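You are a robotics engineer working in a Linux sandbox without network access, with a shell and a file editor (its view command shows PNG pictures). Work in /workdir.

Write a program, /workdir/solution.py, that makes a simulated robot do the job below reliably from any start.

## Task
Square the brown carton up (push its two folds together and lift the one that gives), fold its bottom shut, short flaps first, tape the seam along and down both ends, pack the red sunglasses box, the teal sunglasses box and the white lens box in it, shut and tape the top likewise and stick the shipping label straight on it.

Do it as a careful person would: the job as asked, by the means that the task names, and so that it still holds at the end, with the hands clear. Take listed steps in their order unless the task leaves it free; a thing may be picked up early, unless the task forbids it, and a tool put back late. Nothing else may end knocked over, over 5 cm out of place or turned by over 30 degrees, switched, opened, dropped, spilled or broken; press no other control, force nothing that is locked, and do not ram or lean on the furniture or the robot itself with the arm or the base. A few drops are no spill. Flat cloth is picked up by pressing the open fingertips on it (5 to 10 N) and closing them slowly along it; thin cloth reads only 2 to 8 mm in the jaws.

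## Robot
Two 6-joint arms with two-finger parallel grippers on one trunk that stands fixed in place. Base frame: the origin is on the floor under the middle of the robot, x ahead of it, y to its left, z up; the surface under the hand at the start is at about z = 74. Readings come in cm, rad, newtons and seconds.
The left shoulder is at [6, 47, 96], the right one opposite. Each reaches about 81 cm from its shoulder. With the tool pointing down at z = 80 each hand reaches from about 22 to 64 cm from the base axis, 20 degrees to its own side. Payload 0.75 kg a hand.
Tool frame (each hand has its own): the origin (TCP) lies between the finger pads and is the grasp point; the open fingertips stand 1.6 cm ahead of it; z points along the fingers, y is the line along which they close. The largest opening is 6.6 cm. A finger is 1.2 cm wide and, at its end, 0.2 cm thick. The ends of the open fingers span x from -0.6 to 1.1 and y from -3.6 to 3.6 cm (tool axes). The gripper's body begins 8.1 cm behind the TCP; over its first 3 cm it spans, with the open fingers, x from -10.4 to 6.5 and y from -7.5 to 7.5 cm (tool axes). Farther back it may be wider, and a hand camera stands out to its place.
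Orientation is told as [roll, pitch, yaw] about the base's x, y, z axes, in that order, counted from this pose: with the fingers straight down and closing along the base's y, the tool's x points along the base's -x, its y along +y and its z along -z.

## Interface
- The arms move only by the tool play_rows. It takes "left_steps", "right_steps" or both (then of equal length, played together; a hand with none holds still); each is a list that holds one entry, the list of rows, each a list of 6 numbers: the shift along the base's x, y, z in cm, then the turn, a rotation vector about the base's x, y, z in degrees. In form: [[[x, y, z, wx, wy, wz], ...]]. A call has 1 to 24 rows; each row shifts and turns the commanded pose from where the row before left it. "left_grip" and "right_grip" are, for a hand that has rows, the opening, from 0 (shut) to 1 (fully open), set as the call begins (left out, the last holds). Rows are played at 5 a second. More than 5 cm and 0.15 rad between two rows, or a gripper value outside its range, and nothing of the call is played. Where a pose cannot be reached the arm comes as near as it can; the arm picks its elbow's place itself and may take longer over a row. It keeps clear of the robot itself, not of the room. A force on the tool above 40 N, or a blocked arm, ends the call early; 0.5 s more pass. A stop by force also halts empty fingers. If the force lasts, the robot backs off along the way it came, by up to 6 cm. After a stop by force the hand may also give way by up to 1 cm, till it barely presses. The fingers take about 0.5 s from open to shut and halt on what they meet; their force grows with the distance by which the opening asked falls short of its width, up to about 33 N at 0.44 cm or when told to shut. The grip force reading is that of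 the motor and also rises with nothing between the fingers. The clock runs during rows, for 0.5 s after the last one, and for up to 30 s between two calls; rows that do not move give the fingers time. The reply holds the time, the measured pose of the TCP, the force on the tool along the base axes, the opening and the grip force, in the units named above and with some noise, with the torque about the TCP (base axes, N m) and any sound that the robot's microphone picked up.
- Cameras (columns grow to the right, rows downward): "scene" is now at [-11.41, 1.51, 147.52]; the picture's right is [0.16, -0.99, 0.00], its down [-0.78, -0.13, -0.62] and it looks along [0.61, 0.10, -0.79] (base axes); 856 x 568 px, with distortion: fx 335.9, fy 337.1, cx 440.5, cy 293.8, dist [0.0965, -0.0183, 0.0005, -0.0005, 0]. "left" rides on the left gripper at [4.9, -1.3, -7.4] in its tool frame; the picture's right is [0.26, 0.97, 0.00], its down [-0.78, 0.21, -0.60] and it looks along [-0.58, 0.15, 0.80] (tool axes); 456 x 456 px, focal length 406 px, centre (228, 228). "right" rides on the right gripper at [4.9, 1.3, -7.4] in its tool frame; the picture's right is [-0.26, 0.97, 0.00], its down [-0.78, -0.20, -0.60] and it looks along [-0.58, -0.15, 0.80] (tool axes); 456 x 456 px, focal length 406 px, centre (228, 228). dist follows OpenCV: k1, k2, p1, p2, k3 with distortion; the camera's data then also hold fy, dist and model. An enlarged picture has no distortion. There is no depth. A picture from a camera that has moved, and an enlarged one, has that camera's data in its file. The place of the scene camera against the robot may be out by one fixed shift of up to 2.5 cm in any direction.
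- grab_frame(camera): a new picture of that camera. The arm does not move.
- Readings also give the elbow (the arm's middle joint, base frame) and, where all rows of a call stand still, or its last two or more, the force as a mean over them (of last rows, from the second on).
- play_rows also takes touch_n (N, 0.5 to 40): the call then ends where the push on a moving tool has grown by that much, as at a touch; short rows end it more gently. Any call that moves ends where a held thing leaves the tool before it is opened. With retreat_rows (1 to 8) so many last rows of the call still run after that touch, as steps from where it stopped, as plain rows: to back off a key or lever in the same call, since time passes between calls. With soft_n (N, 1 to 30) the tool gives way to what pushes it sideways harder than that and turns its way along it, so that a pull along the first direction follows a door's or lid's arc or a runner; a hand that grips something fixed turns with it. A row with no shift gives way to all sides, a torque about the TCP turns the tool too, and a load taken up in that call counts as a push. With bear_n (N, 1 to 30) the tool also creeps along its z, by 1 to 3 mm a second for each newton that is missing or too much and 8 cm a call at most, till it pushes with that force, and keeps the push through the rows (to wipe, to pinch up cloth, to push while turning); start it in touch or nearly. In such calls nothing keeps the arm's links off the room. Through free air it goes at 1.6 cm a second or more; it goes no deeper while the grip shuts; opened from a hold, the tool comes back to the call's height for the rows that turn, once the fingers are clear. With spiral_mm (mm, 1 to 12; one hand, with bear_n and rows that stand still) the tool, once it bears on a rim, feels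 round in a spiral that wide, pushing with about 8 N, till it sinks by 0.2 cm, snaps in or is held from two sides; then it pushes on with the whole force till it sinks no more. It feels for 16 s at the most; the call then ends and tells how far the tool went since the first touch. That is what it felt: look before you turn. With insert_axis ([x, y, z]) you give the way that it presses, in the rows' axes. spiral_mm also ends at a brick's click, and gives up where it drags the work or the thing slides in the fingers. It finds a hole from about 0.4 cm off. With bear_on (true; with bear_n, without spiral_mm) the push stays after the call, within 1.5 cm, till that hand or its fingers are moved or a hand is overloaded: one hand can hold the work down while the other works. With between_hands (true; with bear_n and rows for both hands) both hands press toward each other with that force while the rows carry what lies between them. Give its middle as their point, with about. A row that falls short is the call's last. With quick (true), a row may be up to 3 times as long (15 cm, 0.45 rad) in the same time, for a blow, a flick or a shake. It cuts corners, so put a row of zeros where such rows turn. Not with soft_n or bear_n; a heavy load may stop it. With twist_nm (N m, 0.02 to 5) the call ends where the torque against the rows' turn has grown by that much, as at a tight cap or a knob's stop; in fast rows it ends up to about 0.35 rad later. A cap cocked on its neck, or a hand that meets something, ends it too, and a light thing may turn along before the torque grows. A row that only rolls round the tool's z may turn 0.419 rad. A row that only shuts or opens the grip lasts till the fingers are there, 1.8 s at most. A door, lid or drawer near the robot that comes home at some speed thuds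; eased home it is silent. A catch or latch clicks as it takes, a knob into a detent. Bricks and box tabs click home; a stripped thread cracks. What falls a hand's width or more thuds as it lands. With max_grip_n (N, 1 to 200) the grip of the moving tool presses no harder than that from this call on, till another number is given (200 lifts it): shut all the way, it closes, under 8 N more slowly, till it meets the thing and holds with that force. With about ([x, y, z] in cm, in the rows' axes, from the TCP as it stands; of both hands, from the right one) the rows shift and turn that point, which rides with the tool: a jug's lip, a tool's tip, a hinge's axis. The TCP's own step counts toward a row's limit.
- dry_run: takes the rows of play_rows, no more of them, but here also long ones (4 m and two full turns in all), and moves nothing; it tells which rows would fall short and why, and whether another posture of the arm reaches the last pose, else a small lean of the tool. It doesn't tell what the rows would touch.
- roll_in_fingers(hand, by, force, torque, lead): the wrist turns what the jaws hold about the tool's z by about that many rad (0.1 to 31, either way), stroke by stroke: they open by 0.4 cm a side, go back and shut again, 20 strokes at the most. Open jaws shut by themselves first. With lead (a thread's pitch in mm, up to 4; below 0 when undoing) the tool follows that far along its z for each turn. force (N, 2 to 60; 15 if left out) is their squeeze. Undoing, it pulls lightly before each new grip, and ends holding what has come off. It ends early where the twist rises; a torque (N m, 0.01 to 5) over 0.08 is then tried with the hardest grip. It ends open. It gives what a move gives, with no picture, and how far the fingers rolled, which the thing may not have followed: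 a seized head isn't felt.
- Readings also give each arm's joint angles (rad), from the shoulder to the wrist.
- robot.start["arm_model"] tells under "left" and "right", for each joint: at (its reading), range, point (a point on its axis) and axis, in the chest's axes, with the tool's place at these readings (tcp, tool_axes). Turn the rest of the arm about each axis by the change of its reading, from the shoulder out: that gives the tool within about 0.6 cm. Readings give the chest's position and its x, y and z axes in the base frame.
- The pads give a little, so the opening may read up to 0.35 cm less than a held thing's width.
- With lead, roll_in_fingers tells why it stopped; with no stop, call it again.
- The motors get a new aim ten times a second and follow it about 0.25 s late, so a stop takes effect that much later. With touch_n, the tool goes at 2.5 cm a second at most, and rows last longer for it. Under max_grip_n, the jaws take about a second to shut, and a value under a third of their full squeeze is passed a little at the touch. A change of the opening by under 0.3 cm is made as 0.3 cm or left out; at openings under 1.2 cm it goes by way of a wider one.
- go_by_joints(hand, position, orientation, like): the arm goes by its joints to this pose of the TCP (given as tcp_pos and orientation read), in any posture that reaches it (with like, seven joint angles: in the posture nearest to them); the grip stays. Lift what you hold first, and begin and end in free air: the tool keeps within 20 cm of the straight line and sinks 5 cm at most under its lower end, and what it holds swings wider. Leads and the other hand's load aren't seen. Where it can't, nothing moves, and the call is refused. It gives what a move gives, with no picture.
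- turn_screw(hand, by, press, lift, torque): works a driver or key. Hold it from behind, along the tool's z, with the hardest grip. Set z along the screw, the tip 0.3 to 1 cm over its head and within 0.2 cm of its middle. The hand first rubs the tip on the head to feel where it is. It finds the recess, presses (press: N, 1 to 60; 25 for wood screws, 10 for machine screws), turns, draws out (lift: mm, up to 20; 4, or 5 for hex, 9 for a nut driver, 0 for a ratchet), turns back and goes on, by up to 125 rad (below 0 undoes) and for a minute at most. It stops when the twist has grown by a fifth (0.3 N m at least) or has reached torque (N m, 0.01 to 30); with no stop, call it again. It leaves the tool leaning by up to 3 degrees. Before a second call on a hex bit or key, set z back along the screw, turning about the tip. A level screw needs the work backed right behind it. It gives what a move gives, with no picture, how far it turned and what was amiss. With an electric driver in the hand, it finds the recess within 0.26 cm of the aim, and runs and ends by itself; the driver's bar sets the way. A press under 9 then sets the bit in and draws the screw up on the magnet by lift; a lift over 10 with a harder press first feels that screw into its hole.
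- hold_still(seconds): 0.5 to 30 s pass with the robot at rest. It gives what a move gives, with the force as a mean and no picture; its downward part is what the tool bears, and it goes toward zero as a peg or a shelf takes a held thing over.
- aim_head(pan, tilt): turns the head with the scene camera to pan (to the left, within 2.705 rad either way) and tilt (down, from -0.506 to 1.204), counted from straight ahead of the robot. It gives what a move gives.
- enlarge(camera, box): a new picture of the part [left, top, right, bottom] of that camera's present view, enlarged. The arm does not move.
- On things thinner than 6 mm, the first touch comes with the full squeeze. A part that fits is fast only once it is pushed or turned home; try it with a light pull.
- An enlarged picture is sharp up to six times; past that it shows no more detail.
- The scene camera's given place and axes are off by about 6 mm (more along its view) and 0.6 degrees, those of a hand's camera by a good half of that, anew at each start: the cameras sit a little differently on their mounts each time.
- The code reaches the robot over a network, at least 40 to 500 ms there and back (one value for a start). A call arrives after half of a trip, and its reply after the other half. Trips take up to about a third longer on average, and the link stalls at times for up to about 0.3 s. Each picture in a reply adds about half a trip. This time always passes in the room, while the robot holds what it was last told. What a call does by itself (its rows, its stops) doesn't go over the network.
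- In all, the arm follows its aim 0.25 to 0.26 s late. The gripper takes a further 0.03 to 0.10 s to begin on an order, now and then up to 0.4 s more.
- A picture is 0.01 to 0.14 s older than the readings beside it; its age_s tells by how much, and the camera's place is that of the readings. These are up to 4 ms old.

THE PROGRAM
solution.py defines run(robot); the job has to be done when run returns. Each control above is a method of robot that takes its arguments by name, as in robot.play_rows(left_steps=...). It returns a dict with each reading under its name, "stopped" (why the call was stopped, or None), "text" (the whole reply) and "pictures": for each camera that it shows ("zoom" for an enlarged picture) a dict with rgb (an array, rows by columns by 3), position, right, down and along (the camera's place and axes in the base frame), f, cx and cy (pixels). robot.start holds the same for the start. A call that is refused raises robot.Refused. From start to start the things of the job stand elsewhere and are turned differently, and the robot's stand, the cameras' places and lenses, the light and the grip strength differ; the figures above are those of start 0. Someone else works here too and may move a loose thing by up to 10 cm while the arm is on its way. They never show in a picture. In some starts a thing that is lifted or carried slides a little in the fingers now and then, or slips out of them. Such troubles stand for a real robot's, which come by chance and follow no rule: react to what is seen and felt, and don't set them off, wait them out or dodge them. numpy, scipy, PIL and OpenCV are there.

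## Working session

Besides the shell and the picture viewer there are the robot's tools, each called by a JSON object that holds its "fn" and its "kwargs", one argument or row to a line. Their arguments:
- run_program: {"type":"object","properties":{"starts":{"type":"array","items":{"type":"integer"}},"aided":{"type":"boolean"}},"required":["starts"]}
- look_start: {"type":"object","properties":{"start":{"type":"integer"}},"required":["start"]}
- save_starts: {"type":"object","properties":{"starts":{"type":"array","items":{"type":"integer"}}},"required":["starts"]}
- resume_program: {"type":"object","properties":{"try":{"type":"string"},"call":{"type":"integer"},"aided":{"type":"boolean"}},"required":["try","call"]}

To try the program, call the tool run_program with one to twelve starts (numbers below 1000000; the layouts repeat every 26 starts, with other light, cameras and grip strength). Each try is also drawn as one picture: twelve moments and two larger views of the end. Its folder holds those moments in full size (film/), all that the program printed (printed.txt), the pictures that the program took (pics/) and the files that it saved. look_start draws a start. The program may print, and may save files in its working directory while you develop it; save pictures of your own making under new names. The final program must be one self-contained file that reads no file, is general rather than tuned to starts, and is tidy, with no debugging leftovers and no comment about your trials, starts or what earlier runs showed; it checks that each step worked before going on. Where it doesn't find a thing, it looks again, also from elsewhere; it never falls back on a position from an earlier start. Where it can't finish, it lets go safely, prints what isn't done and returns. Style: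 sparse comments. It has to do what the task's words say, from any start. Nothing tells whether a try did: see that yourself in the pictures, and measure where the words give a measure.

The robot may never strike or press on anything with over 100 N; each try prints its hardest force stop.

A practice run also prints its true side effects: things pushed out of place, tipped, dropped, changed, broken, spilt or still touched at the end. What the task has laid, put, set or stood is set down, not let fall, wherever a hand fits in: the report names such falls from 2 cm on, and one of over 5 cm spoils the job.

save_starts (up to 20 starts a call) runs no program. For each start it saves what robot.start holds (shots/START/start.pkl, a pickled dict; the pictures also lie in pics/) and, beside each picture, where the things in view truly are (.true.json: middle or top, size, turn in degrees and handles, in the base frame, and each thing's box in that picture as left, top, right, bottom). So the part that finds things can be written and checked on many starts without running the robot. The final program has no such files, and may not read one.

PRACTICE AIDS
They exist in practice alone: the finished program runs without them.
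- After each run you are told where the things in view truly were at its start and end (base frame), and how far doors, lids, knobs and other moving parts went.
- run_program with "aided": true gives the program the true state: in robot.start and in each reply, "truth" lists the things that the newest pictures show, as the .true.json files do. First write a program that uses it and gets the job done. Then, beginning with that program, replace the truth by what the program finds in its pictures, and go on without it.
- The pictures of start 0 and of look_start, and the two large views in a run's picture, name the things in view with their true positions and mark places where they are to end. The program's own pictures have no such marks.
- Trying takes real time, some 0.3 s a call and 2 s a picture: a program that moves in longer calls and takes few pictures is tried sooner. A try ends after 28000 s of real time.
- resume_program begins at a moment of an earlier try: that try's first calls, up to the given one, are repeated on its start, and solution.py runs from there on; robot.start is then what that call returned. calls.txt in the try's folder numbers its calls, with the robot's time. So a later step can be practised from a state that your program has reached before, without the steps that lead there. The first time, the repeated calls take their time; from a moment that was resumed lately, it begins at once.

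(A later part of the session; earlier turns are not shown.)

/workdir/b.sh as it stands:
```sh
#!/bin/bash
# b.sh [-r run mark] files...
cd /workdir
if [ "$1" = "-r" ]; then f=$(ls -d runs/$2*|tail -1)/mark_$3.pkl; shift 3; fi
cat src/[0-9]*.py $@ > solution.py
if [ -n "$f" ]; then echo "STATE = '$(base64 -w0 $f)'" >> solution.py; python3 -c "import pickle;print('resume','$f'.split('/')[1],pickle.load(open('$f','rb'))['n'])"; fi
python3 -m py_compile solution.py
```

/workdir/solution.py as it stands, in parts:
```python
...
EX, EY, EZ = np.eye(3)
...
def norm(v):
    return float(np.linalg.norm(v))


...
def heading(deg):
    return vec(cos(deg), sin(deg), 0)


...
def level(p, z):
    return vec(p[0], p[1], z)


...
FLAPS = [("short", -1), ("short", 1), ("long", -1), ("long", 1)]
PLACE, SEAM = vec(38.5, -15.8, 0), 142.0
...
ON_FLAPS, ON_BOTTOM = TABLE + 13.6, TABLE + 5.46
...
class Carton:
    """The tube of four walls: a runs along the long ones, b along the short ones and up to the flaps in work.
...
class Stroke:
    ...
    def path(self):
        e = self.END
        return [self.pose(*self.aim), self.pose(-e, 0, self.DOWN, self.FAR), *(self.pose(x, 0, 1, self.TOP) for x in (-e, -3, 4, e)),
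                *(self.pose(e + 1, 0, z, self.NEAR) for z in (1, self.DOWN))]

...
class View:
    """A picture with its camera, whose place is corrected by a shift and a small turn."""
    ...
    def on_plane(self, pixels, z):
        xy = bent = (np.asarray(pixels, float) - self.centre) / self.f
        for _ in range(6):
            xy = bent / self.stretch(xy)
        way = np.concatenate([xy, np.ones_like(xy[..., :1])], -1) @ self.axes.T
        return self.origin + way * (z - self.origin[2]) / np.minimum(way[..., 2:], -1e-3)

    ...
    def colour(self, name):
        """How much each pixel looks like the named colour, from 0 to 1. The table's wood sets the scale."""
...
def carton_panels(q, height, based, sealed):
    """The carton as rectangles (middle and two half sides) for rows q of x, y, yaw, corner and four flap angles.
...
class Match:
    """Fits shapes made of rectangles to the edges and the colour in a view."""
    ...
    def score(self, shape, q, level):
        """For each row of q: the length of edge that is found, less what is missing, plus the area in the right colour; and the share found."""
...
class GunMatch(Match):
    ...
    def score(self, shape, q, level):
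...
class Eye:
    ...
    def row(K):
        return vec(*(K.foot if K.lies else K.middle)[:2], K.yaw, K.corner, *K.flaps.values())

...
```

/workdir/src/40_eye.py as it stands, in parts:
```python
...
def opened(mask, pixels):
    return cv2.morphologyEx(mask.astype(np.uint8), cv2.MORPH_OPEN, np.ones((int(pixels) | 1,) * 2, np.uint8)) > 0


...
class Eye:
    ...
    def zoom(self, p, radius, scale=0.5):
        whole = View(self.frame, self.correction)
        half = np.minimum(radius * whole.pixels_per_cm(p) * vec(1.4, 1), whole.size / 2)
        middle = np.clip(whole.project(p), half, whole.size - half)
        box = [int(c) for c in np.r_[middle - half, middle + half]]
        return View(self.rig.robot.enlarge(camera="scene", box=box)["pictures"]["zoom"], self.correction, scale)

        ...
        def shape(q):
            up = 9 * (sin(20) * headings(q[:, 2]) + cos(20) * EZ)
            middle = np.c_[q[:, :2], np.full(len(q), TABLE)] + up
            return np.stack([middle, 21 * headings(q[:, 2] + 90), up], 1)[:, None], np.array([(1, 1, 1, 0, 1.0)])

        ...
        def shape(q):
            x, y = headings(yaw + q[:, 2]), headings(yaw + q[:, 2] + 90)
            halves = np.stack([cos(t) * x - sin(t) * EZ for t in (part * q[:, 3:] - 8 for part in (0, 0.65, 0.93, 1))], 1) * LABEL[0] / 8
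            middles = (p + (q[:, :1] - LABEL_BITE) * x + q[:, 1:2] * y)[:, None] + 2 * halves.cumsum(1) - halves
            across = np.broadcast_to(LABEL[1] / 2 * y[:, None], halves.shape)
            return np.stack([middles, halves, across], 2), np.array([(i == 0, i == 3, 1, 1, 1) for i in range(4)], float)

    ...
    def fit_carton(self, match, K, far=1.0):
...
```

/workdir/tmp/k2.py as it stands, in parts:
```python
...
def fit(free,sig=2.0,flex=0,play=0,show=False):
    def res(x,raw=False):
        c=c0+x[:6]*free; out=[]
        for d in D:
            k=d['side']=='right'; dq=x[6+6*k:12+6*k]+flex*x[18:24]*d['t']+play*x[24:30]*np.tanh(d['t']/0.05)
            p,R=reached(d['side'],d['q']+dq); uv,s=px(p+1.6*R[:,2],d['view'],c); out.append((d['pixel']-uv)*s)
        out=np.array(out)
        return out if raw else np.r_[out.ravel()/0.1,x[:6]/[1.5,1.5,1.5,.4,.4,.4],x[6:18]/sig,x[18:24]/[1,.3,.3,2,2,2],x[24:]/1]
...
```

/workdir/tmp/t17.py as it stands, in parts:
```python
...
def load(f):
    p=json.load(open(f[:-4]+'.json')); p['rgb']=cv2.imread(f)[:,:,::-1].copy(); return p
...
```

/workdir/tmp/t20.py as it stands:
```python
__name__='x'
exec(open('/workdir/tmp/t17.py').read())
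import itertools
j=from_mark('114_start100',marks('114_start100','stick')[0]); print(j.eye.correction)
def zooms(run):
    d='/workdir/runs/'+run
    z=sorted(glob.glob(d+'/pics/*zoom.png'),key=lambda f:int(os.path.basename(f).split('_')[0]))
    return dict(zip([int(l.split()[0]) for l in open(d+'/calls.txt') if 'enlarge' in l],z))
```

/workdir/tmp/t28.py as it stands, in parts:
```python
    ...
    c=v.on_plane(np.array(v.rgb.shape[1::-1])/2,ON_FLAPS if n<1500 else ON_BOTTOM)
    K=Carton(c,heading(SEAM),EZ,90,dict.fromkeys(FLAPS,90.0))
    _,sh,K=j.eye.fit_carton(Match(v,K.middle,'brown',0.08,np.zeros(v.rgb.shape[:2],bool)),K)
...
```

View /workdir/tmp/m.png

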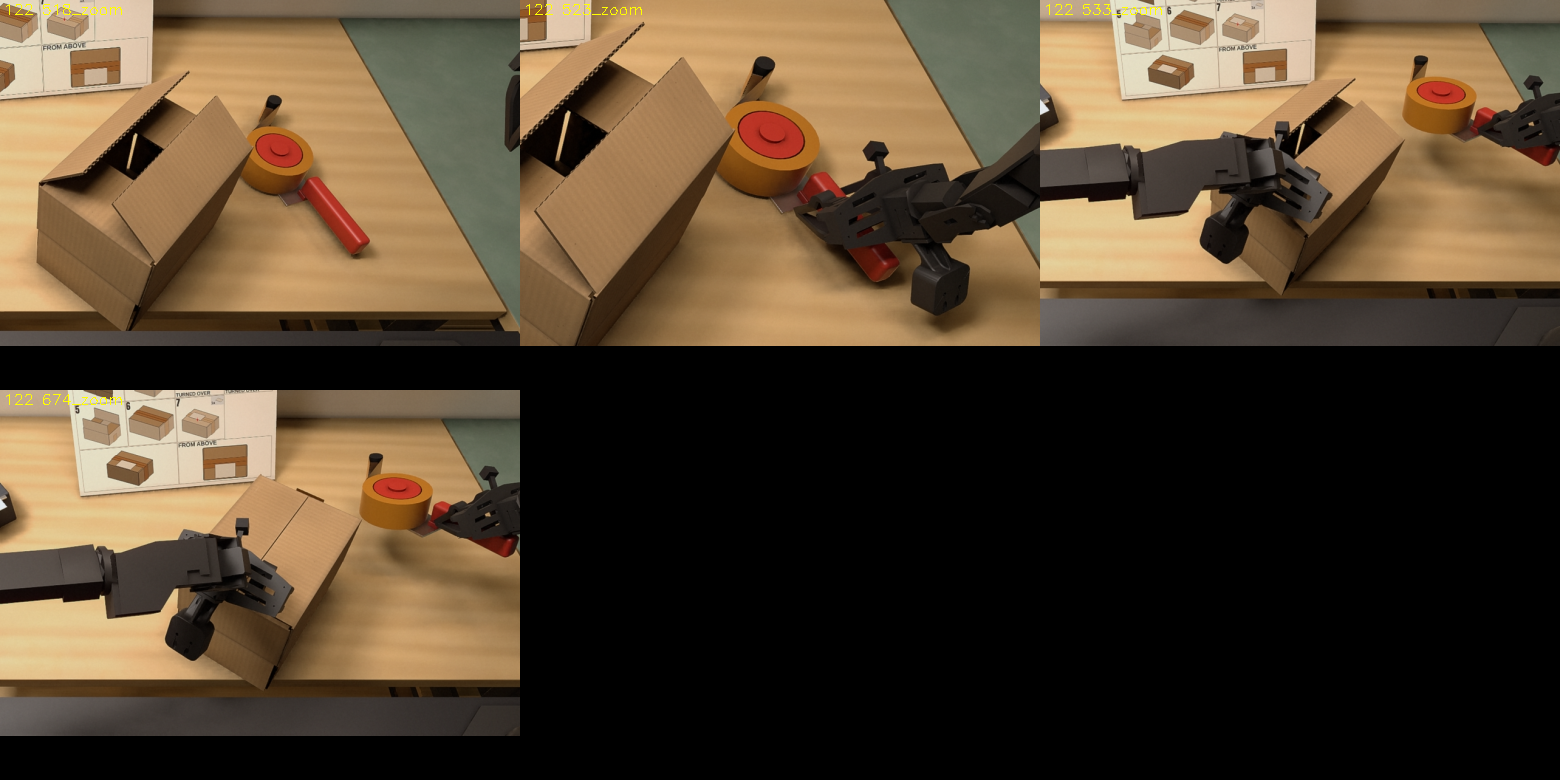

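```bash
cd /workdir && cat > tmp/t32.py <<'EOF'
exec(open('/workdir/tmp/t20.py').read())
import sys
np.set_printoptions(precision=0,suppress=True)
for d in sorted(glob.glob('runs/%s_start*'%sys.argv[1])):
    Z=sorted(glob.glob(d+'/pics/*zoom.json'),key=lambda f:int(os.path.basename(f).split('_')[0]))
    firstL=min(int(os.path.basename(f).split('_')[0]) or 9999 for f in glob.glob(d+'/pics/*left.png'))
    info=[]
    for f in Z:
        p=json.load(open(f)); o,a=np.array(p['position']),np.array(p['along']); t=(80-o[2])/a[2]; info.append((o+t*a,t*min(p['cx'],p['cy'])/p['f']))
    for i in range(1,len(Z)-1):
        if info[i-1][0][1]<-30 and 17<info[i-1][1]<23 and 24<info[i][1]<33 and info[i][0][1]>-30 and info[i+1][1]<24:
            n=int(os.path.basename(Z[i]).split('_')[0]); h=ON_FLAPS if n<firstL else ON_BOTTOM
            v=View(load(Z[i][:-5]+'.png'),j.eye.correction*0,0.5); c=v.on_plane(np.array(v.rgb.shape[1::-1])/2,h)
            K=Carton(level(c,h),heading(SEAM),EZ,90,dict.fromkeys(FLAPS,89.0))
            hid=ndimage.binary_dilation(opened(v.colour('black')>0.5,5),iterations=3)
            _,sh,K=j.eye.fit_carton(Match(v,K.middle,'brown',0.08,hid),K,0.4)
            print(d[-3:],n,round(sh,2),np.array(list(K.flaps.values())),end=' | ',flush=True)
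    print()
EOF
./b.sh dev/log.py; (python3 tmp/t32.py 121 > /tmp/a.txt &  python3 tmp/t32.py 120 > /tmp/b.txt; wait); cat /tmp/a.txt /tmp/b.txt; cp /tmp/solution_121.py solution.py; sed -n '/    def zoom/,/    def arms/p' src/40_eye.py
```

```text
[ 0.5 -0.1  0.5 -0.1 -0.1  0.4]












[ 0.5 -0.1  0.5 -0.1 -0.1  0.4]












    def zoom(self, p, radius, scale=0.5):
        whole = View(self.frame, self.correction)
        half = np.minimum(radius * whole.pixels_per_cm(p) * vec(1.4, 1), whole.size / 2)
        middle = np.clip(whole.project(p), half, whole.size - half)
        box = [int(c) for c in np.r_[middle - half, middle + half]]
        return View(self.rig.robot.enlarge(camera="scene", box=box)["pictures"]["zoom"], self.correction, scale)

    def closer(self, view, p, radius):
        return self.zoom(p, radius) if view.whole else view

    def hand(self, side, scale=0.7):
        picture = self.rig.robot.grab_frame(camera=side)["pictures"][side]
        (p, R), (q, S) = self.rig.reading(side), self.rig.pose(side)
        at = vec(*picture["position"])
        return View(picture, np.r_[q + S @ R.T @ (at - p) - at, rotvec(S @ R.T)], scale)

    def arms(self, view):
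```

```bash
cd /workdir && python3 - <<'EOF'
import json,glob,numpy as np
np.set_printoptions(precision=1)
for n in (518,523,533,538,542,665,674,679):
    p=json.load(open('runs/121_start122/pics/%d_zoom.json'%n)); print(n,{k:(np.round(v,2) if not isinstance(v,str) else v) for k,v in p.items() if k in('along','f','cx','cy','width','height','size')})
print(p.keys())
EOF
```

```text
518 {'along': array([ 0.6, -0. , -0.8]), 'f': np.float64(940.3), 'cx': np.float64(38.2), 'cy': np.float64(294.7)}
523 {'along': array([ 0.6, -0. , -0.8]), 'f': np.float64(1330.8), 'cx': np.float64(-182.6), 'cy': np.float64(288.8)}
533 {'along': array([ 0.6, -0. , -0.8]), 'f': np.float64(827.7), 'cx': np.float64(265.6), 'cy': np.float64(271.2)}
538 {'along': array([ 0.6, -0. , -0.8]), 'f': np.float64(1553.5), 'cx': np.float64(-206.6), 'cy': np.float64(714.1)}
542 {'along': array([ 0.6, -0. , -0.8]), 'f': np.float64(1743.3), 'cx': np.float64(-193.1), 'cy': np.float64(581.2)}
665 {'along': array([ 0.6, -0. , -0.8]), 'f': np.float64(1330.2), 'cx': np.float64(-164.2), 'cy': np.float64(295.6)}
674 {'along': array([ 0.6, -0. , -0.8]), 'f': np.float64(836.9), 'cx': np.float64(264.7), 'cy': np.float64(282.9)}
679 {'along': array([ 0.6, -0. , -0.8]), 'f': np.float64(1610.7), 'cx': np.float64(-179.7), 'cy': np.float64(761.0)}
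dict_keys(['position', 'right', 'down', 'along', 'f', 'cx', 'cy', 'age_s'])
```

```bash
cd /workdir && python3 - <<'EOF'
s=open('tmp/t32.py').read()
s=s.replace("o,a=np.array(p['position']),np.array(p['along']); t=(80-o[2])/a[2]; info.append((o+t*a,t*min(p['cx'],p['cy'])/p['f']))","o,a=np.array(p['position']),np.array(p['along'])+((428-p['cx'])*np.array(p['right'])+(284-p['cy'])*np.array(p['down']))/p['f']; t=(82-o[2])/a[2]; info.append((o+t*a,t*norm(a)*284/p['f']))")
s=s.replace("17<info[i-1][1]<23 and 24<info[i][1]<33","16<info[i-1][1]<23 and 23<info[i][1]<33")
open('tmp/t32.py','w').write(s)
EOF
./b.sh dev/log.py; (python3 tmp/t32.py 121 > /tmp/a.txt &  python3 tmp/t32.py 120 > /tmp/b.txt; wait); cat /tmp/a.txt /tmp/b.txt; cp /tmp/solution_121.py solution.py
```

```text
[ 0.5 -0.1  0.5 -0.1 -0.1  0.4]
120 511 0.61 [91. 88. 89. 90.] | 120 543 0.57 [92. 85. 96. 90.] | 120 1062 0.8 [93. 92. 91. 90.] | 
121 516 0.65 [90. 89. 89. 89.] | 121 544 0.61 [90. 89. 90. 91.] | 121 1011 0.68 [91. 91. 92. 92.] | 
122 533 0.55 [91. 92. 91. 90.] | 122 563 0.51 [90. 89. 91. 89.] | 122 674 0.53 [90. 83. 93. 91.] | 122 702 0.5 [87. 84. 91. 91.] | 122 1133 0.69 [87. 92. 91. 91.] | 
123 476 0.61 [90. 89. 94. 88.] | 123 999 0.59 [89. 86. 93. 86.] | 
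124 441 0.61 [88. 85. 92. 93.] | 124 906 0.71 [88. 83. 93. 94.] | 
125 525 0.6 [90. 84. 92. 92.] | 125 557 0.6 [91. 85. 97. 91.] | 125 674 0.65 [45. 90. 67. 25.] | 125 710 0.67 [86. 86. 68. 23.] | 125 1153 0.66 [92. 82. 91. 93.] | 
126 447 0.61 [89. 90. 91. 94.] | 126 970 0.81 [92. 87. 90. 90.] | 
127 600 0.57 [93. 86. 96. 92.] | 127 630 0.58 [86. 86. 97. 90.] | 127 1061 0.65 [91. 80. 91. 92.] | 127 1207 0.56 [87. 81. 65. 96.] | 
128 515 0.63 [91. 91. 90. 93.] | 128 543 0.58 [92. 85. 91. 91.] | 128 1031 0.73 [88. 89. 92. 93.] | 
129 470 0.65 [89. 90. 86. 90.] | 129 499 0.6 [90. 85. 95. 88.] | 129 986 0.69 [92. 87. 91. 92.] | 
130 470 0.61 [91. 88. 91. 92.] | 130 499 0.56 [90. 86. 95. 90.] | 130 953 0.77 [92. 89. 90. 90.] | 
131 487 0.58 [90. 81. 95. 95.] | 131 513 0.6 [91. 81. 96. 90.] | 131 629 0.51 [89. 75. 68. 95.] | 131 658 0.49 [91. 82. 98. 97.] | 131 1106 0.65 [92. 84. 94. 92.] | 
[ 0.5 -0.1  0.5 -0.1 -0.1  0.4]
108 553 0.64 [90. 94. 94. 94.] | 108 582 0.55 [87. 91. 92. 90.] | 108 709 0.47 [87. 90. 70. 95.] | 108 743 0.46 [88. 94. 95. 95.] | 108 860 0.48 [ 89.  90.  71. 100.] | 108 887 0.47 [87. 87. 68. 95.] | 108 995 0.47 [89. 89. 66. 95.] | 108 1023 0.51 [88. 86. 67. 96.] | 108 1138 0.57 [88. 87. 69. 25.] | 108 1165 0.51 [85. 87. 69. 97.] | 108 1277 0.58 [89. 82. 70. 23.] | 108 1305 0.52 [89. 86. 70. 92.] | 108 1756 0.75 [86. 93. 91. 92.] | 
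109 499 0.6 [94. 90. 92. 93.] | 109 529 0.59 [90. 91. 93. 94.] | 
110 496 0.66 [89. 85. 55. 88.] | 110 516 0.58 [90. 92. 95. 94.] | 110 544 0.64 [92. 84. 91. 91.] | 110 979 0.78 [92. 87. 90. 90.] | 
111 438 0.55 [89. 89. 93. 94.] | 111 586 0.56 [87. 86. 67. 91.] | 111 611 0.49 [89. 85. 68. 88.] | 111 1068 0.64 [91. 84. 92. 92.] | 
112 501 0.62 [91. 89. 89. 91.] | 112 531 0.55 [91. 88. 95. 88.] | 112 979 0.74 [92. 82. 89. 90.] | 
113 478 0.67 [92. 90. 91. 91.] | 113 512 0.52 [86. 90. 93. 89.] | 113 940 0.77 [94. 88. 91. 90.] | 
114 491 0.63 [90. 90. 89. 90.] | 114 521 0.57 [90. 88. 89. 87.] | 114 955 0.69 [91. 90. 89. 91.] | 114 1097 0.51 [86. 81. 65. 84.] | 
115 498 0.71 [93. 90. 91. 92.] | 115 528 0.64 [91. 91. 91. 90.] | 115 962 0.72 [91. 91. 90. 93.] | 
116 612 0.63 [92. 90. 94. 91.] | 116 639 0.65 [93. 89. 91. 92.] | 116 751 0.6 [90. 87. 64. 34.] | 116 778 0.6 [43. 86. 63. 32.] | 
117 472 0.56 [90. 91. 91. 92.] | 117 501 0.55 [89. 90. 93. 95.] | 117 615 0.49 [89. 90. 69. 96.] | 117 642 0.4 [86. 80. 93. 95.] | 117 1093 0.69 [90. 90. 92. 93.] | 
118 494 0.66 [92. 92. 93. 93.] | 118 524 0.67 [93. 92. 90. 95.] | 118 640 0.6 [87. 95. 67. 96.] | 118 665 0.64 [90. 96. 70. 26.] | 118 1140 0.66 [90. 84. 90. 91.] | 
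119 525 0.62 [88. 89. 92. 93.] | 119 556 0.6 [91. 90. 95. 90.] | 119 983 0.84 [92. 90. 91. 91.] | 
```

```bash
cd /workdir && python3 - <<'EOF'
s=open('tmp/t32.py').read()
s=s.replace("    for i in range(1,len(Z)-1):","    had=set()\n    for i in range(1,len(Z)-1):")
s=s.replace("            v=View(","            if h in had and (d[-3:],n) not in (('122',674),('110',516)): continue\n            had.add(h)\n            v=View(")
s=s.replace("dict.fromkeys(FLAPS,89.0)","dict.fromkeys(FLAPS,90.0)")
s=s.replace("_,sh,K=j.eye.fit_carton(Match(v,K.middle,'brown',0.08,hid),K,0.4)","""M=Match(v,K.middle,'brown',0.08,hid); _,sh,K=j.eye.fit_carton(M,K,0.4); M.colour*=0
            out=[]
            for c in (6,7):
                q=np.tile(j.eye.row(K),(9,1)); q[1:,c]=np.arange(40,62,3)
                sc=M.score(lambda q:carton_panels(q,h,K.based,False),q,1)[0]; out.append(sc[1:].max()-sc[0])
            ims.append(cv2.resize(v.rgb.astype(np.uint8)[30:-30,100:-100,::-1],(190,190))); cv2.putText(ims[-1],'%s %d %d'%(d[-3:],*out),(3,14),0,0.5,(0,255,0))""")
s=s.replace("np.array(list(K.flaps.values()))","np.array(out)").replace("import sys","import sys; ims=[]")
s+="ims+=[0*ims[0]]*(-len(ims)%8); cv2.imwrite('tmp/v%s.png'%sys.argv[1][-1],np.vstack([np.hstack(ims[i:i+8]) for i in range(0,len(ims),8)]))\n"
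open('tmp/t33.py','w').write(s)
EOF
./b.sh dev/log.py; (python3 tmp/t33.py 121 > /tmp/a.txt &  python3 tmp/t33.py 120 > /tmp/b.txt; wait); cat /tmp/a.txt /tmp/b.txt; cp /tmp/solution_121.py solution.py; grep -n "^FLAPS" src/*.py
```

```text
[ 0.5 -0.1  0.5 -0.1 -0.1  0.4]
120 511 0.74 [-11.  -3.] | 120 1062 0.92 [-18.  -2.] | 
121 516 0.61 [-10.  -8.] | 121 1011 0.63 [-18.  -4.] | 
122 533 0.54 [13.  7.] | 122 674 0.55 [-10.   1.] | 122 1133 0.75 [-16.  -4.] | 
123 476 0.56 [-12.  -3.] | 123 999 0.63 [-15.  -8.] | 
124 441 0.72 [-17.  -4.] | 124 906 0.88 [-22.  -7.] | 
125 525 0.66 [-12.  -1.] | 125 1153 0.76 [-16.  -4.] | 
126 447 0.63 [-16.  -4.] | 126 970 0.76 [-14.   0.] | 
127 600 0.59 [-12.   1.] | 127 1061 0.75 [-21.  -6.] | 
128 515 0.63 [-19.  -6.] | 128 1031 0.85 [-21.  -5.] | 
129 470 0.8 [-16.  -1.] | 129 986 0.8 [-19.  -2.] | 
130 470 0.59 [-12.  -5.] | 130 953 0.78 [-20.  -5.] | 
131 487 0.63 [-14.   1.] | 131 1106 0.74 [-18.  -0.] | 
[ 0.5 -0.1  0.5 -0.1 -0.1  0.4]
108 553 0.59 [-14.  -4.] | 108 1756 0.79 [-22.  -5.] | 
109 499 0.5 [-12.  -1.] | 
110 496 0.6 [17. 17.] | 110 516 0.61 [-12.  -5.] | 110 979 0.7 [-19.  -5.] | 
111 438 0.53 [-9. -7.] | 111 1068 0.76 [-20.  -2.] | 
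112 501 0.75 [-15.  -2.] | 112 979 0.86 [-18.  -4.] | 
113 478 0.67 [-18.   3.] | 113 940 0.96 [-18.  -3.] | 
114 491 0.66 [-16.  -4.] | 114 955 0.85 [-21.  -2.] | 
115 498 0.72 [-16.  -4.] | 115 962 0.88 [-20.  -6.] | 
116 612 0.66 [-15.   1.] | 
117 472 0.63 [-17.  -3.] | 117 1093 0.74 [-20.  -9.] | 
118 494 0.59 [-16.  -4.] | 118 1140 0.78 [-21.  -8.] | 
119 525 0.57 [-19.  -1.] | 119 983 0.84 [-20.  -6.] | 
src/20_things.py:7:FLAPS = [("short", -1), ("short", 1), ("long", -1), ("long", 1)]
```

View /workdir/tmp/v0.png

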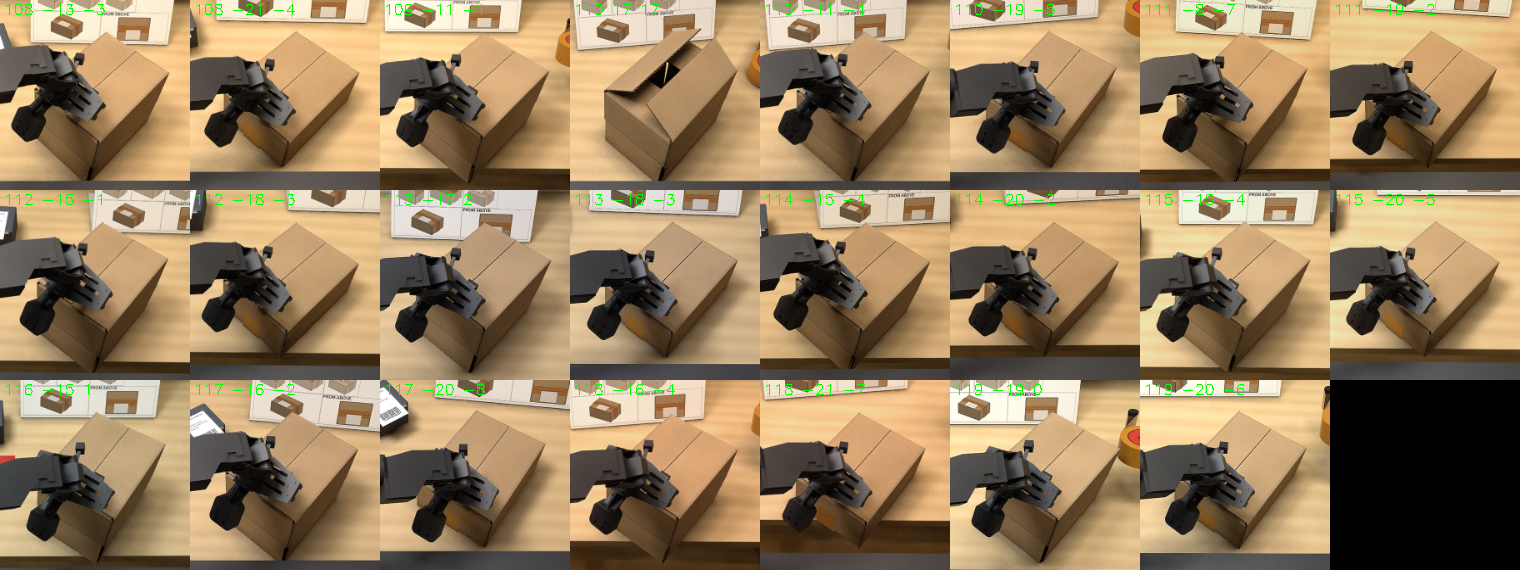

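```bash
cd /workdir && cat runs/120_start110/printed.txt; grep -h "long flaps don't" runs/*/printed.txt | wc -l; cat runs/1[01][0-9]_*/printed.txt runs/12*/printed.txt | grep -E "^[a-z_]+: " | sed -E 's/row [0-9]+/row N/; s/at [0-9]+ N/at N/' | cut -c1-110 | sort | uniq -c | sort -rn | head -40
```

```text
prepare: stopped in row 5 (left hand): the held thing left the tool; the commanded pose is now the measured one
tape: stopped in row 17 (right hand): the held thing left the tool; the commanded pose is now the measured one
The carton is packed, taped and labelled.
0
     25 tape: stopped in row N (right hand): the held thing left the tool; the commanded pose is now the measured one
     19 stand: no table beside the carton
     14 tidy: the tape gun isn't to be seen
     14 prepare: stopped in row N (left hand): the held thing left the tool; the commanded pose is now the measured on
     13 tape: the right arm finds no way to work there
     13 prepare: no room for the red box
     12 stick: the label isn't to be seen
     12 prepare: the white box isn't where it was
     12 fill: stopped in row N (left hand): the force on the tool passed its limit at N (the readings are from after t
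     11 prepare: the red box isn't where it was
      9 fill: no room for the white box
      8 turn_over: the arms find no way to work together there
      8 tape: the seam runs out of reach
      8 fill: the white box isn't where it was
      7 turn_over: the right arm finds no way to work there
      7 tidy: the right arm finds no way to work there
      7 tape: the tape gun isn't where it was
      7 tape: the arms find no way to work together there
      7 prepare: the label isn't to be seen
      7 fill: no room for the red box
      7 fill: a box isn't to be seen
      6 tape: the tape gun isn't to be seen
      6 stick: the label isn't in the hand
      5 tape: the roller has left the top
      5 shut: the arms find no way to work together there
      5 prepare: the teal box isn't where it was
      4 tape: stopped in row N (right hand): the arm was blocked; the commanded pose is now the measured one
      4 stand: the fingers have missed a flap
      4 fill: the red box isn't where it was
      3 turn_over: the fingers have missed a flap
      3 tape: stopped in row N (right hand): the arm was blocked (hand on something outside); the commanded pose is no
      3 prepare: stopped (left hand): the arm was blocked (hand on the other arm); the commanded pose is now the measu
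      2 shut: a pose is out of reach
      2 prepare: a pose is out of reach
      2 fill: the teal box isn't where it was
      1 turn_over: the carton has been moved
      1 tape: stopped in row N (left hand): the force on the tool passed its limit at N (the readings are from after t
      1 stick: stopped in row N (left hand): the held thing left the tool; the commanded pose is now the measured one
      1 stick: stopped in row N (left hand): the force on the tool passed its limit at N (the readings are from after 
      1 stick: stopped in row N (left hand): the arm was blocked (hand on something outside); the commanded pose is no
```

```bash
cd /workdir && grep -l "^fill: stopped.*force" runs/1[0-2][0-9]_*/printed.txt; for f in $(grep -l "^fill: stopped.*force" runs/1[01][0-9]_*/printed.txt); do d=$(dirname $f); echo == $d; grep -B3 "TROUBLE.*left hand.*force" $d/notes.txt | cut -c1-130; done | tail -70; cat lg.sh
```

```text
runs/105_start45/printed.txt
runs/113_start89/printed.txt
runs/114_start105/printed.txt
runs/121_start123/printed.txt
runs/121_start130/printed.txt
== runs/105_start45
   LOOK 555 z79 [ 47.8  -5.3 135.   90.   -3.2   3.8  -1.8   0.7] | truth None None {}
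   pair 2.0 [(0, 30, 1), (0, -20, 1)]
   moved? brown [0.02 0.04 0.28] 124 123 0.62
   TROUBLE 562 stopped in row 7 (left hand): the force on the tool passed its limit at 44 N (the readings are from after the stop)
--
   LOOK 572 z79 [ 48.2  -4.  131.6  90.   -1.8   0.9  -2.7   1.5] | truth None None {}
   pair 1.9 [(0, 0, 1), (0, -20, 1)]
   moved? brown [ 0.06 -0.08  1.79] 100 106 0.56
   TROUBLE 580 stopped in row 2 (left hand): the force on the tool passed its limit at 48 N (the readings are from after the stop)
--
   box white [56.39  9.74 76.  ] [(17, 0.84), (15, 0.63), (6, 0.39), (5, 0.36)]
   pair 2.0 [(0, 0, 1), (0, -20, 1)]
   moved? brown [ 0.    0.01 -0.06] 94 93 0.51
   TROUBLE 606 stopped in row 2 (left hand): the force on the tool passed its limit at 46 N (the readings are from after the stop)
--
   LOOK 616 z79 [ 48.6  -1.  131.1  90.   -3.1   2.8  -3.8   5. ] | truth None None {}
   pair 2.0 [(0, 0, 1), (0, -30, 1)]
   moved? brown [ 0.06 -0.14  1.62] 100 104 0.54
   TROUBLE 624 stopped in row 2 (left hand): the force on the tool passed its limit at 47 N (the readings are from after the stop)
--
   LOOK 660 z79 [ 49.1   0.2 132.9  90.   -3.7   3.2  -2.4   2.2] | truth None None {}
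   pair 2.0 [(0, 0, 1), (0, -30, 1)]
   moved? brown [ 0.11 -0.14 -0.43] 105 108 0.58
   TROUBLE 668 stopped in row 2 (left hand): the force on the tool passed its limit at 48 N (the readings are from after the stop)
--
   LOOK 678 z79 [ 49.3   1.1 133.2  90.   -3.    2.3  -3.9   2.7] | truth None None {}
   pair 2.0 [(0, 0, 1), (0, -30, 1)]
   moved? brown [0.06 0.01 0.21] 111 112 0.6
   TROUBLE 686 stopped in row 2 (left hand): the force on the tool passed its limit at 51 N (the readings are from after the stop)
--
   LOOK 729 z79 [ 49.5   1.9 134.2  90.   -6.8   1.9  -4.2   3.4] | truth None None {}
   pair 2.0 [(0, 0, 1), (0, -40, 1)]
   moved? brown [ 0.12  0.03 -0.14] 96 97 0.52
   TROUBLE 737 stopped in row 2 (left hand): the force on the tool passed its limit at 51 N (the readings are from after the stop)
== runs/113_start89
   moved? teal [ 0.14 -0.24 -0.53] 37 37
   reach [ 0.63 -0.25 -0.11]
   gap teal 5.42
   TROUBLE 868 stopped in row 2 (left hand): the force on the tool passed its limit at 48 N (the readings are from after the stop)
--
   reach [ 0.1   0.05 -0.29]
   moved? teal [ 0.   -0.04 -0.05] 35 35
   gap teal 5.39
   TROUBLE 907 stopped in row 2 (left hand): the force on the tool passed its limit at 50 N (the readings are from after the stop)
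== runs/114_start105
   gap teal 5.34
   sink 0 -0.6807471840718904
   show inside 777
   TROUBLE 784 stopped in row 2 (left hand): the force on the tool passed its limit at 41 N (the readings are from after the stop)
#!/bin/bash
# lg.sh from to [run]   (call numbers)
cd /workdir; d=${3:+$(ls -d runs/$3 2>/dev/null || ls -d runs/$3*|tail -1)}; d=${d:-$(ls -d runs/*|tail -1)}
awk -v a=$1 -v b=$2 '/^[0-9]/{n=$1} n>=a&&n<=b' $d/log.txt | sed 's/  */ /g; s/\[ /[/g; s/\. / /g; s/\.\]/]/g; s/ \]/]/g; s/play_ //; s/STOP stopped in row \([0-9]*\) ([a-z]* hand): the force on the tool changed.*/TOUCH/; s/; the commanded pose.*//' | tr -d "'" | cut -c1-${W:-150}
```

```bash
cd /workdir && cat > tmp/t34.py <<'EOF'
exec(open('/workdir/tmp/t20.py').read())
for run,n in (('121_start130',739),('121_start123',789),('121_start130',759),('121_start123',759)):
    z=zooms(run); c=[k for k,f in z.items() if f.endswith('/%d_zoom.png'%n)][0]
    print(run,c,[' '.join(l.split()[1:]) .replace(' s ',' ') for l in open('runs/'+run+'/calls.txt') if c<=int(l.split()[0])<=c+14])
EOF
./b.sh dev/log.py; python3 tmp/t34.py; cp /tmp/solution_121.py solution.py; cat tmp/off.py | head -30; sed -n '190,292p' src/50_job.py
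```

```text
[ 0.5 -0.1  0.5 -0.1 -0.1  0.4]
121_start130 684 ['1342.6 enlarge', '1345.8 play_rows', '1346.8 play_rows', '1350.2 play_rows', '1351.0 play_rows', '1352.0 play_rows', '1353.0 play_rows', '1355.7 play_rows', '1356.5 go_by_joints', '1357.6 play_rows', '1358.4 go_by_joints', '1359.5 play_rows', '1360.5 play_rows', '1360.6 enlarge', '1364.9 play_rows']
121_start123 731 ['1669.1 enlarge', '1674.9 play_rows', '1676.2 play_rows', '1677.6 play_rows', '1679.1 play_rows', '1680.8 play_rows', '1682.1 play_rows', '1683.4 play_rows', '1684.8 play_rows', '1688.3 play_rows', '1689.4 go_by_joints', '1690.7 play_rows', '1691.8 go_by_joints', '1693.2 play_rows', '1694.5 play_rows']
121_start130 704 ['1372.1 enlarge', '1375.2 play_rows', '1376.3 play_rows', '1379.9 play_rows', '1380.0 enlarge', '1382.1 play_rows', '1382.9 play_rows', '1384.5 play_rows', '1390.2 play_rows', '1395.7 play_rows', '1398.2 play_rows', '1400.8 play_rows', '1405.4 play_rows', '1406.3 play_rows', '1407.9 play_rows']
121_start123 701 ['1597.0 enlarge', '1600.9 play_rows', '1602.2 play_rows', '1603.2 play_rows', '1607.1 play_rows', '1607.4 enlarge', '1609.6 play_rows', '1610.8 play_rows', '1612.6 play_rows', '1618.5 play_rows', '1624.2 play_rows', '1626.7 play_rows', '1629.6 play_rows', '1634.5 play_rows', '1635.7 play_rows']
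import sys, glob, pickle, json, time, types
exec("".join(open(f).read() for f in sorted(glob.glob('/workdir/src/[1-8]*.py'))))
np.set_printoptions(suppress=True,precision=1,linewidth=200,legacy="1.25")
sys.path.insert(0,'/workdir/tmp'); from fake import Fake
N=[]
def note(*a): N.append(a)
def mark(*a): pass
class Planned(Exception): pass
Eye.show=lambda *a,**k:None
def job(near=22,edge=40,k=1):
    j=Job(Fake(types.SimpleNamespace(**globals()),k)); j.near,j.edge=near,edge; j.leaflet=leaflet_block(near+44,edge-60,0,66)
    def stop(*a,**k): raise Planned()
    j.approach=stop; return j
def room(f,*a):
    N.clear()
    try: f(*a)
    except Planned: pass
    except NoWay: return N[-1][1] if N and N[-1][0]=='pair' else -9
    return N[-1][1] if N[-1][0]=='pair' else N[-1][2]
def back(o):
    if isinstance(o, tuple) and len(o) == 3 and isinstance(o[0], str) and o[0] == "obj":
        x = object.__new__(globals()[o[1]]); x.__dict__.update(o[2]); return x
    return {k: back(v) for k, v in o.items()} if isinstance(o, dict) else type(o)(map(back, o)) if type(o) in (tuple, list) else o
def from_mark(run,n):
    keep=pickle.load(open((glob.glob('/workdir/runs/%s/mark_%d.pkl'%(run,n)) or glob.glob('/workdir/runs/%s*/mark_%d.pkl'%(run,n)))[0],'rb')); j=job(); j.__dict__.update(back(keep['job'])); j.eye.__dict__.update(back(keep['eye'])); j.leaflet=j.leaflet if len(j.leaflet)==3 else leaflet_block(j.near+43.4,j.leaflet[0],0,j.leaflet[1]); return j
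def put(j,side,q):
    f=j.rig.robot; f.put(side,*reached(side,vec(*q)),vec(*q)); j.rig.state=f.st; j.rig.order[side]=j.rig.reading(side)
def shot(run,call,j,scale=0.5):
    import os,re
    d=sorted(glob.glob('/workdir/runs/%s'%run) or glob.glob('/workdir/runs/%s*'%run))[-1]
    def handy(self, name, item, room=1.2, place=None):
        """Whether the left hand could take a box from there with the carton standing ready for it."""
        blocks = self.around(name, "carton") + (place or self.packing_place).blocks()
        return any(merit("left", [item.held(grasp, 7), item.held(grasp)], blocks, OPEN, floor=room) > room
                   for grasp in (tip(-0.2 * EZ, leaning(flip, lean)) for flip in (0, 180) for lean in ((40, 30) if name == "white" else (0,))))

    def hidden(self, item, place):
        """Whether the carton, standing open at this place, would hide a box from the scene camera."""
        ray = item.centre + np.linspace(0, 0.3, 16)[:, None] * (self.eye.frame["position"] - item.centre)
        return min(distance(ray, b).min() for b in place.blocks()) < 2.5

    def give_way(self, name, keep_clear):
        """Chooses another place for packing that suits a box which can't be moved, and tells whether there is one."""
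        for room, place in product((1.2, 0.6, None), self.other_places(keep_clear)):
            if room is None or self.handy(name, self.items[name], room, place):
                self.packing_place = place
                return True
        return False

    def other_places(self, keep_clear):
        """The places for packing, besides the chosen one, where none of these boxes lies."""
        now = self.packing_place
        return [place for place in self.packing_places() if norm(place.middle - now.middle) + abs(place.yaw - now.yaw) > 0.5
                and all(distance(self.items[name].outline(), footprint(place)).min() > -0.7 for name in keep_clear)]

    def spare_places(self, name, zones, reach):
        """Free places on the table for a box, the best first."""
        item, found = self.items[name], []
        others = [b for n, i in self.items.items() if n != name for b in i.blocks()] + self.carton.blocks()
        for x, y, yaw in product(np.arange(self.near + 2, 60, 1.5), np.arange(self.edge - 2.5, -6, -1.5), range(0, 180, 15)):
            spot = Item((x, y), yaw, item.size)
            rim, far = spot.outline(), norm(spot.centre[:2] - SHOULDER["left"][:2])
            if far < reach and rim[:, 0].min() > max(self.near, 22) and rim[:, 1].max() < self.edge and all(distance(rim, b).min() > 0 for b in zones):
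                room = min(distance(rim, b).min() for b in others)
                found += [(max(0, far - 50) / 6 - min(room, 3.5) - rim[:, 1].min() / 8 + rim[:, 0].max() / 30, spot)] * int(room > 1.6)
        return sorted(found, key=lambda s: s[0])

    def draw_near(self, name):
        """Drags a box that no hand can take toward the left arm, under two fingertips."""
        item, blocks, rig, plans = self.items[name], self.around(name), self.rig, []
        top, nearer = item.at(0, 0, item.size[2] / 2), azimuth(SHOULDER["left"] - item.centre)
        for side, aside, far in product(SIDES, range(-90, 91, 30), (10, 6)):
            way = far * heading(nearer + aside)
            swept = np.vstack([item.outline() + t * way for t in (0.3, 0.65, 1)])
            room = min(3, swept[:, 0].min() - self.near, self.edge - swept[:, 1].max(), *(distance(swept, b).min() for b in blocks))
            options = [(lean / 80, [tip(p, leaning(azimuth(top - SHOULDER[side]), lean, roll)) for p in (top + 6 * EZ, top, top + way)])
                       for lean, roll in product((15, 30, 45, 60), (0, 180))]
            options = [(cost + 2 * (roomiest(side, [shifted(p, -3 * EZ) for p in path])[0] < 3), path) for cost, path in options]
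            suits, path = choose(side, options, blocks, 2.5)
            suits = min(suits, roomiest(side, [shifted(p, -3 * EZ) for p in path])[0] / 10)
            plans += [(room / 2 + min(suits, 1) + far * cos(aside) / 5, side, path)] * int(min(room, suits) > 0)
        if not plans:
            raise NoPlan("no hand gets at the %s box" % name)
        _, side, path = max(plans, key=lambda p: p[0])
        note("draw", name, side, path[1][0], path[2][0])
        self.enter(side, path, 2.5)
        rig.move({side: shifted(path[1], 2 * EZ)}, speed=8)
        rig.settle(side, path[1][0] + 2 * EZ)
        rig.touch(side, -4 * EZ)
        rig.move({side: [shifted(rig.pose(side), t * (path[2][0] - path[1][0]) - 1.2 * EZ) for t in (0, 1)]}, speed=4)
        rig.nudge(side, 8 * EZ)
        self.rest(side)

    def park(self, name, zones):
        """Moves a box out of the zones, to where the left hand can take it from above once the carton stands ready.

        Failing that it goes nearer to that hand, or else to where it suits another place for packing."""
        item, blocks, rig = self.items[name], self.around(name), self.rig
        holds = []
        for side, (cost, grasp) in product(SIDES, item.grasps(skew=True)):
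            m = merit(side, [item.held(grasp, 7), item.held(grasp)], blocks, OPEN, floor=0)
            holds += [(cost - min(m, 1.2) + 0.5 * (side == "right"), side, grasp)] * int(m > 0)
        if not holds:
            return self.draw_near(name)
        holds.sort(key=lambda h: h[0])
        best, nearer = None, min(66, norm(item.centre[:2] - SHOULDER["left"][:2]) - 5)
        for place in [self.packing_place, None, *self.other_places(self.parked & set(self.items) - {name})]:
            spots = self.spare_places(name, zones + [footprint(place)], 57) if place else self.spare_places(name, [], nearer) * int(nearer > 45)
            for cost, spot in spots[::1 + min(2, len(spots) // 100)]:
                cost += 2.5 if place and self.hidden(spot, place) else 0
                if best is not None and cost + holds[0][0] > best[0] or place and not self.handy(name, spot, 1.2, place):
                    continue
                for (more, side, grasp), half in product(holds[:10] + holds[10::6], (0, 180)):
                    goal = Item(spot.centre, spot.yaw + half, item.size)
                    total = cost + more + abs(wrap(goal.yaw - item.yaw)) / 300
                    if (best is None or total < best[0]) and merit(side, [goal.held(grasp, 7), goal.held(grasp)], blocks, OPEN, floor=0.5) > 0.5:
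                        best = total, side, grasp, goal
            if best:
                break
        else:
            raise NoPlan("no room for the %s box" % name)
        _, side, grasp, goal = best
        note("park", name, side, goal.centre, goal.yaw, place and (place.middle, place.yaw))
        self.take(name, side, grasp)
        self.enter(side, [goal.held(grasp, 7), goal.held(grasp)])
        self.set_down(side, goal.held(grasp))
        rig.nudge(side, 8 * EZ)
        self.items[name] = goal
        if place:
            self.parked.add(name)
            self.packing_place = place
        self.rest(side)
```

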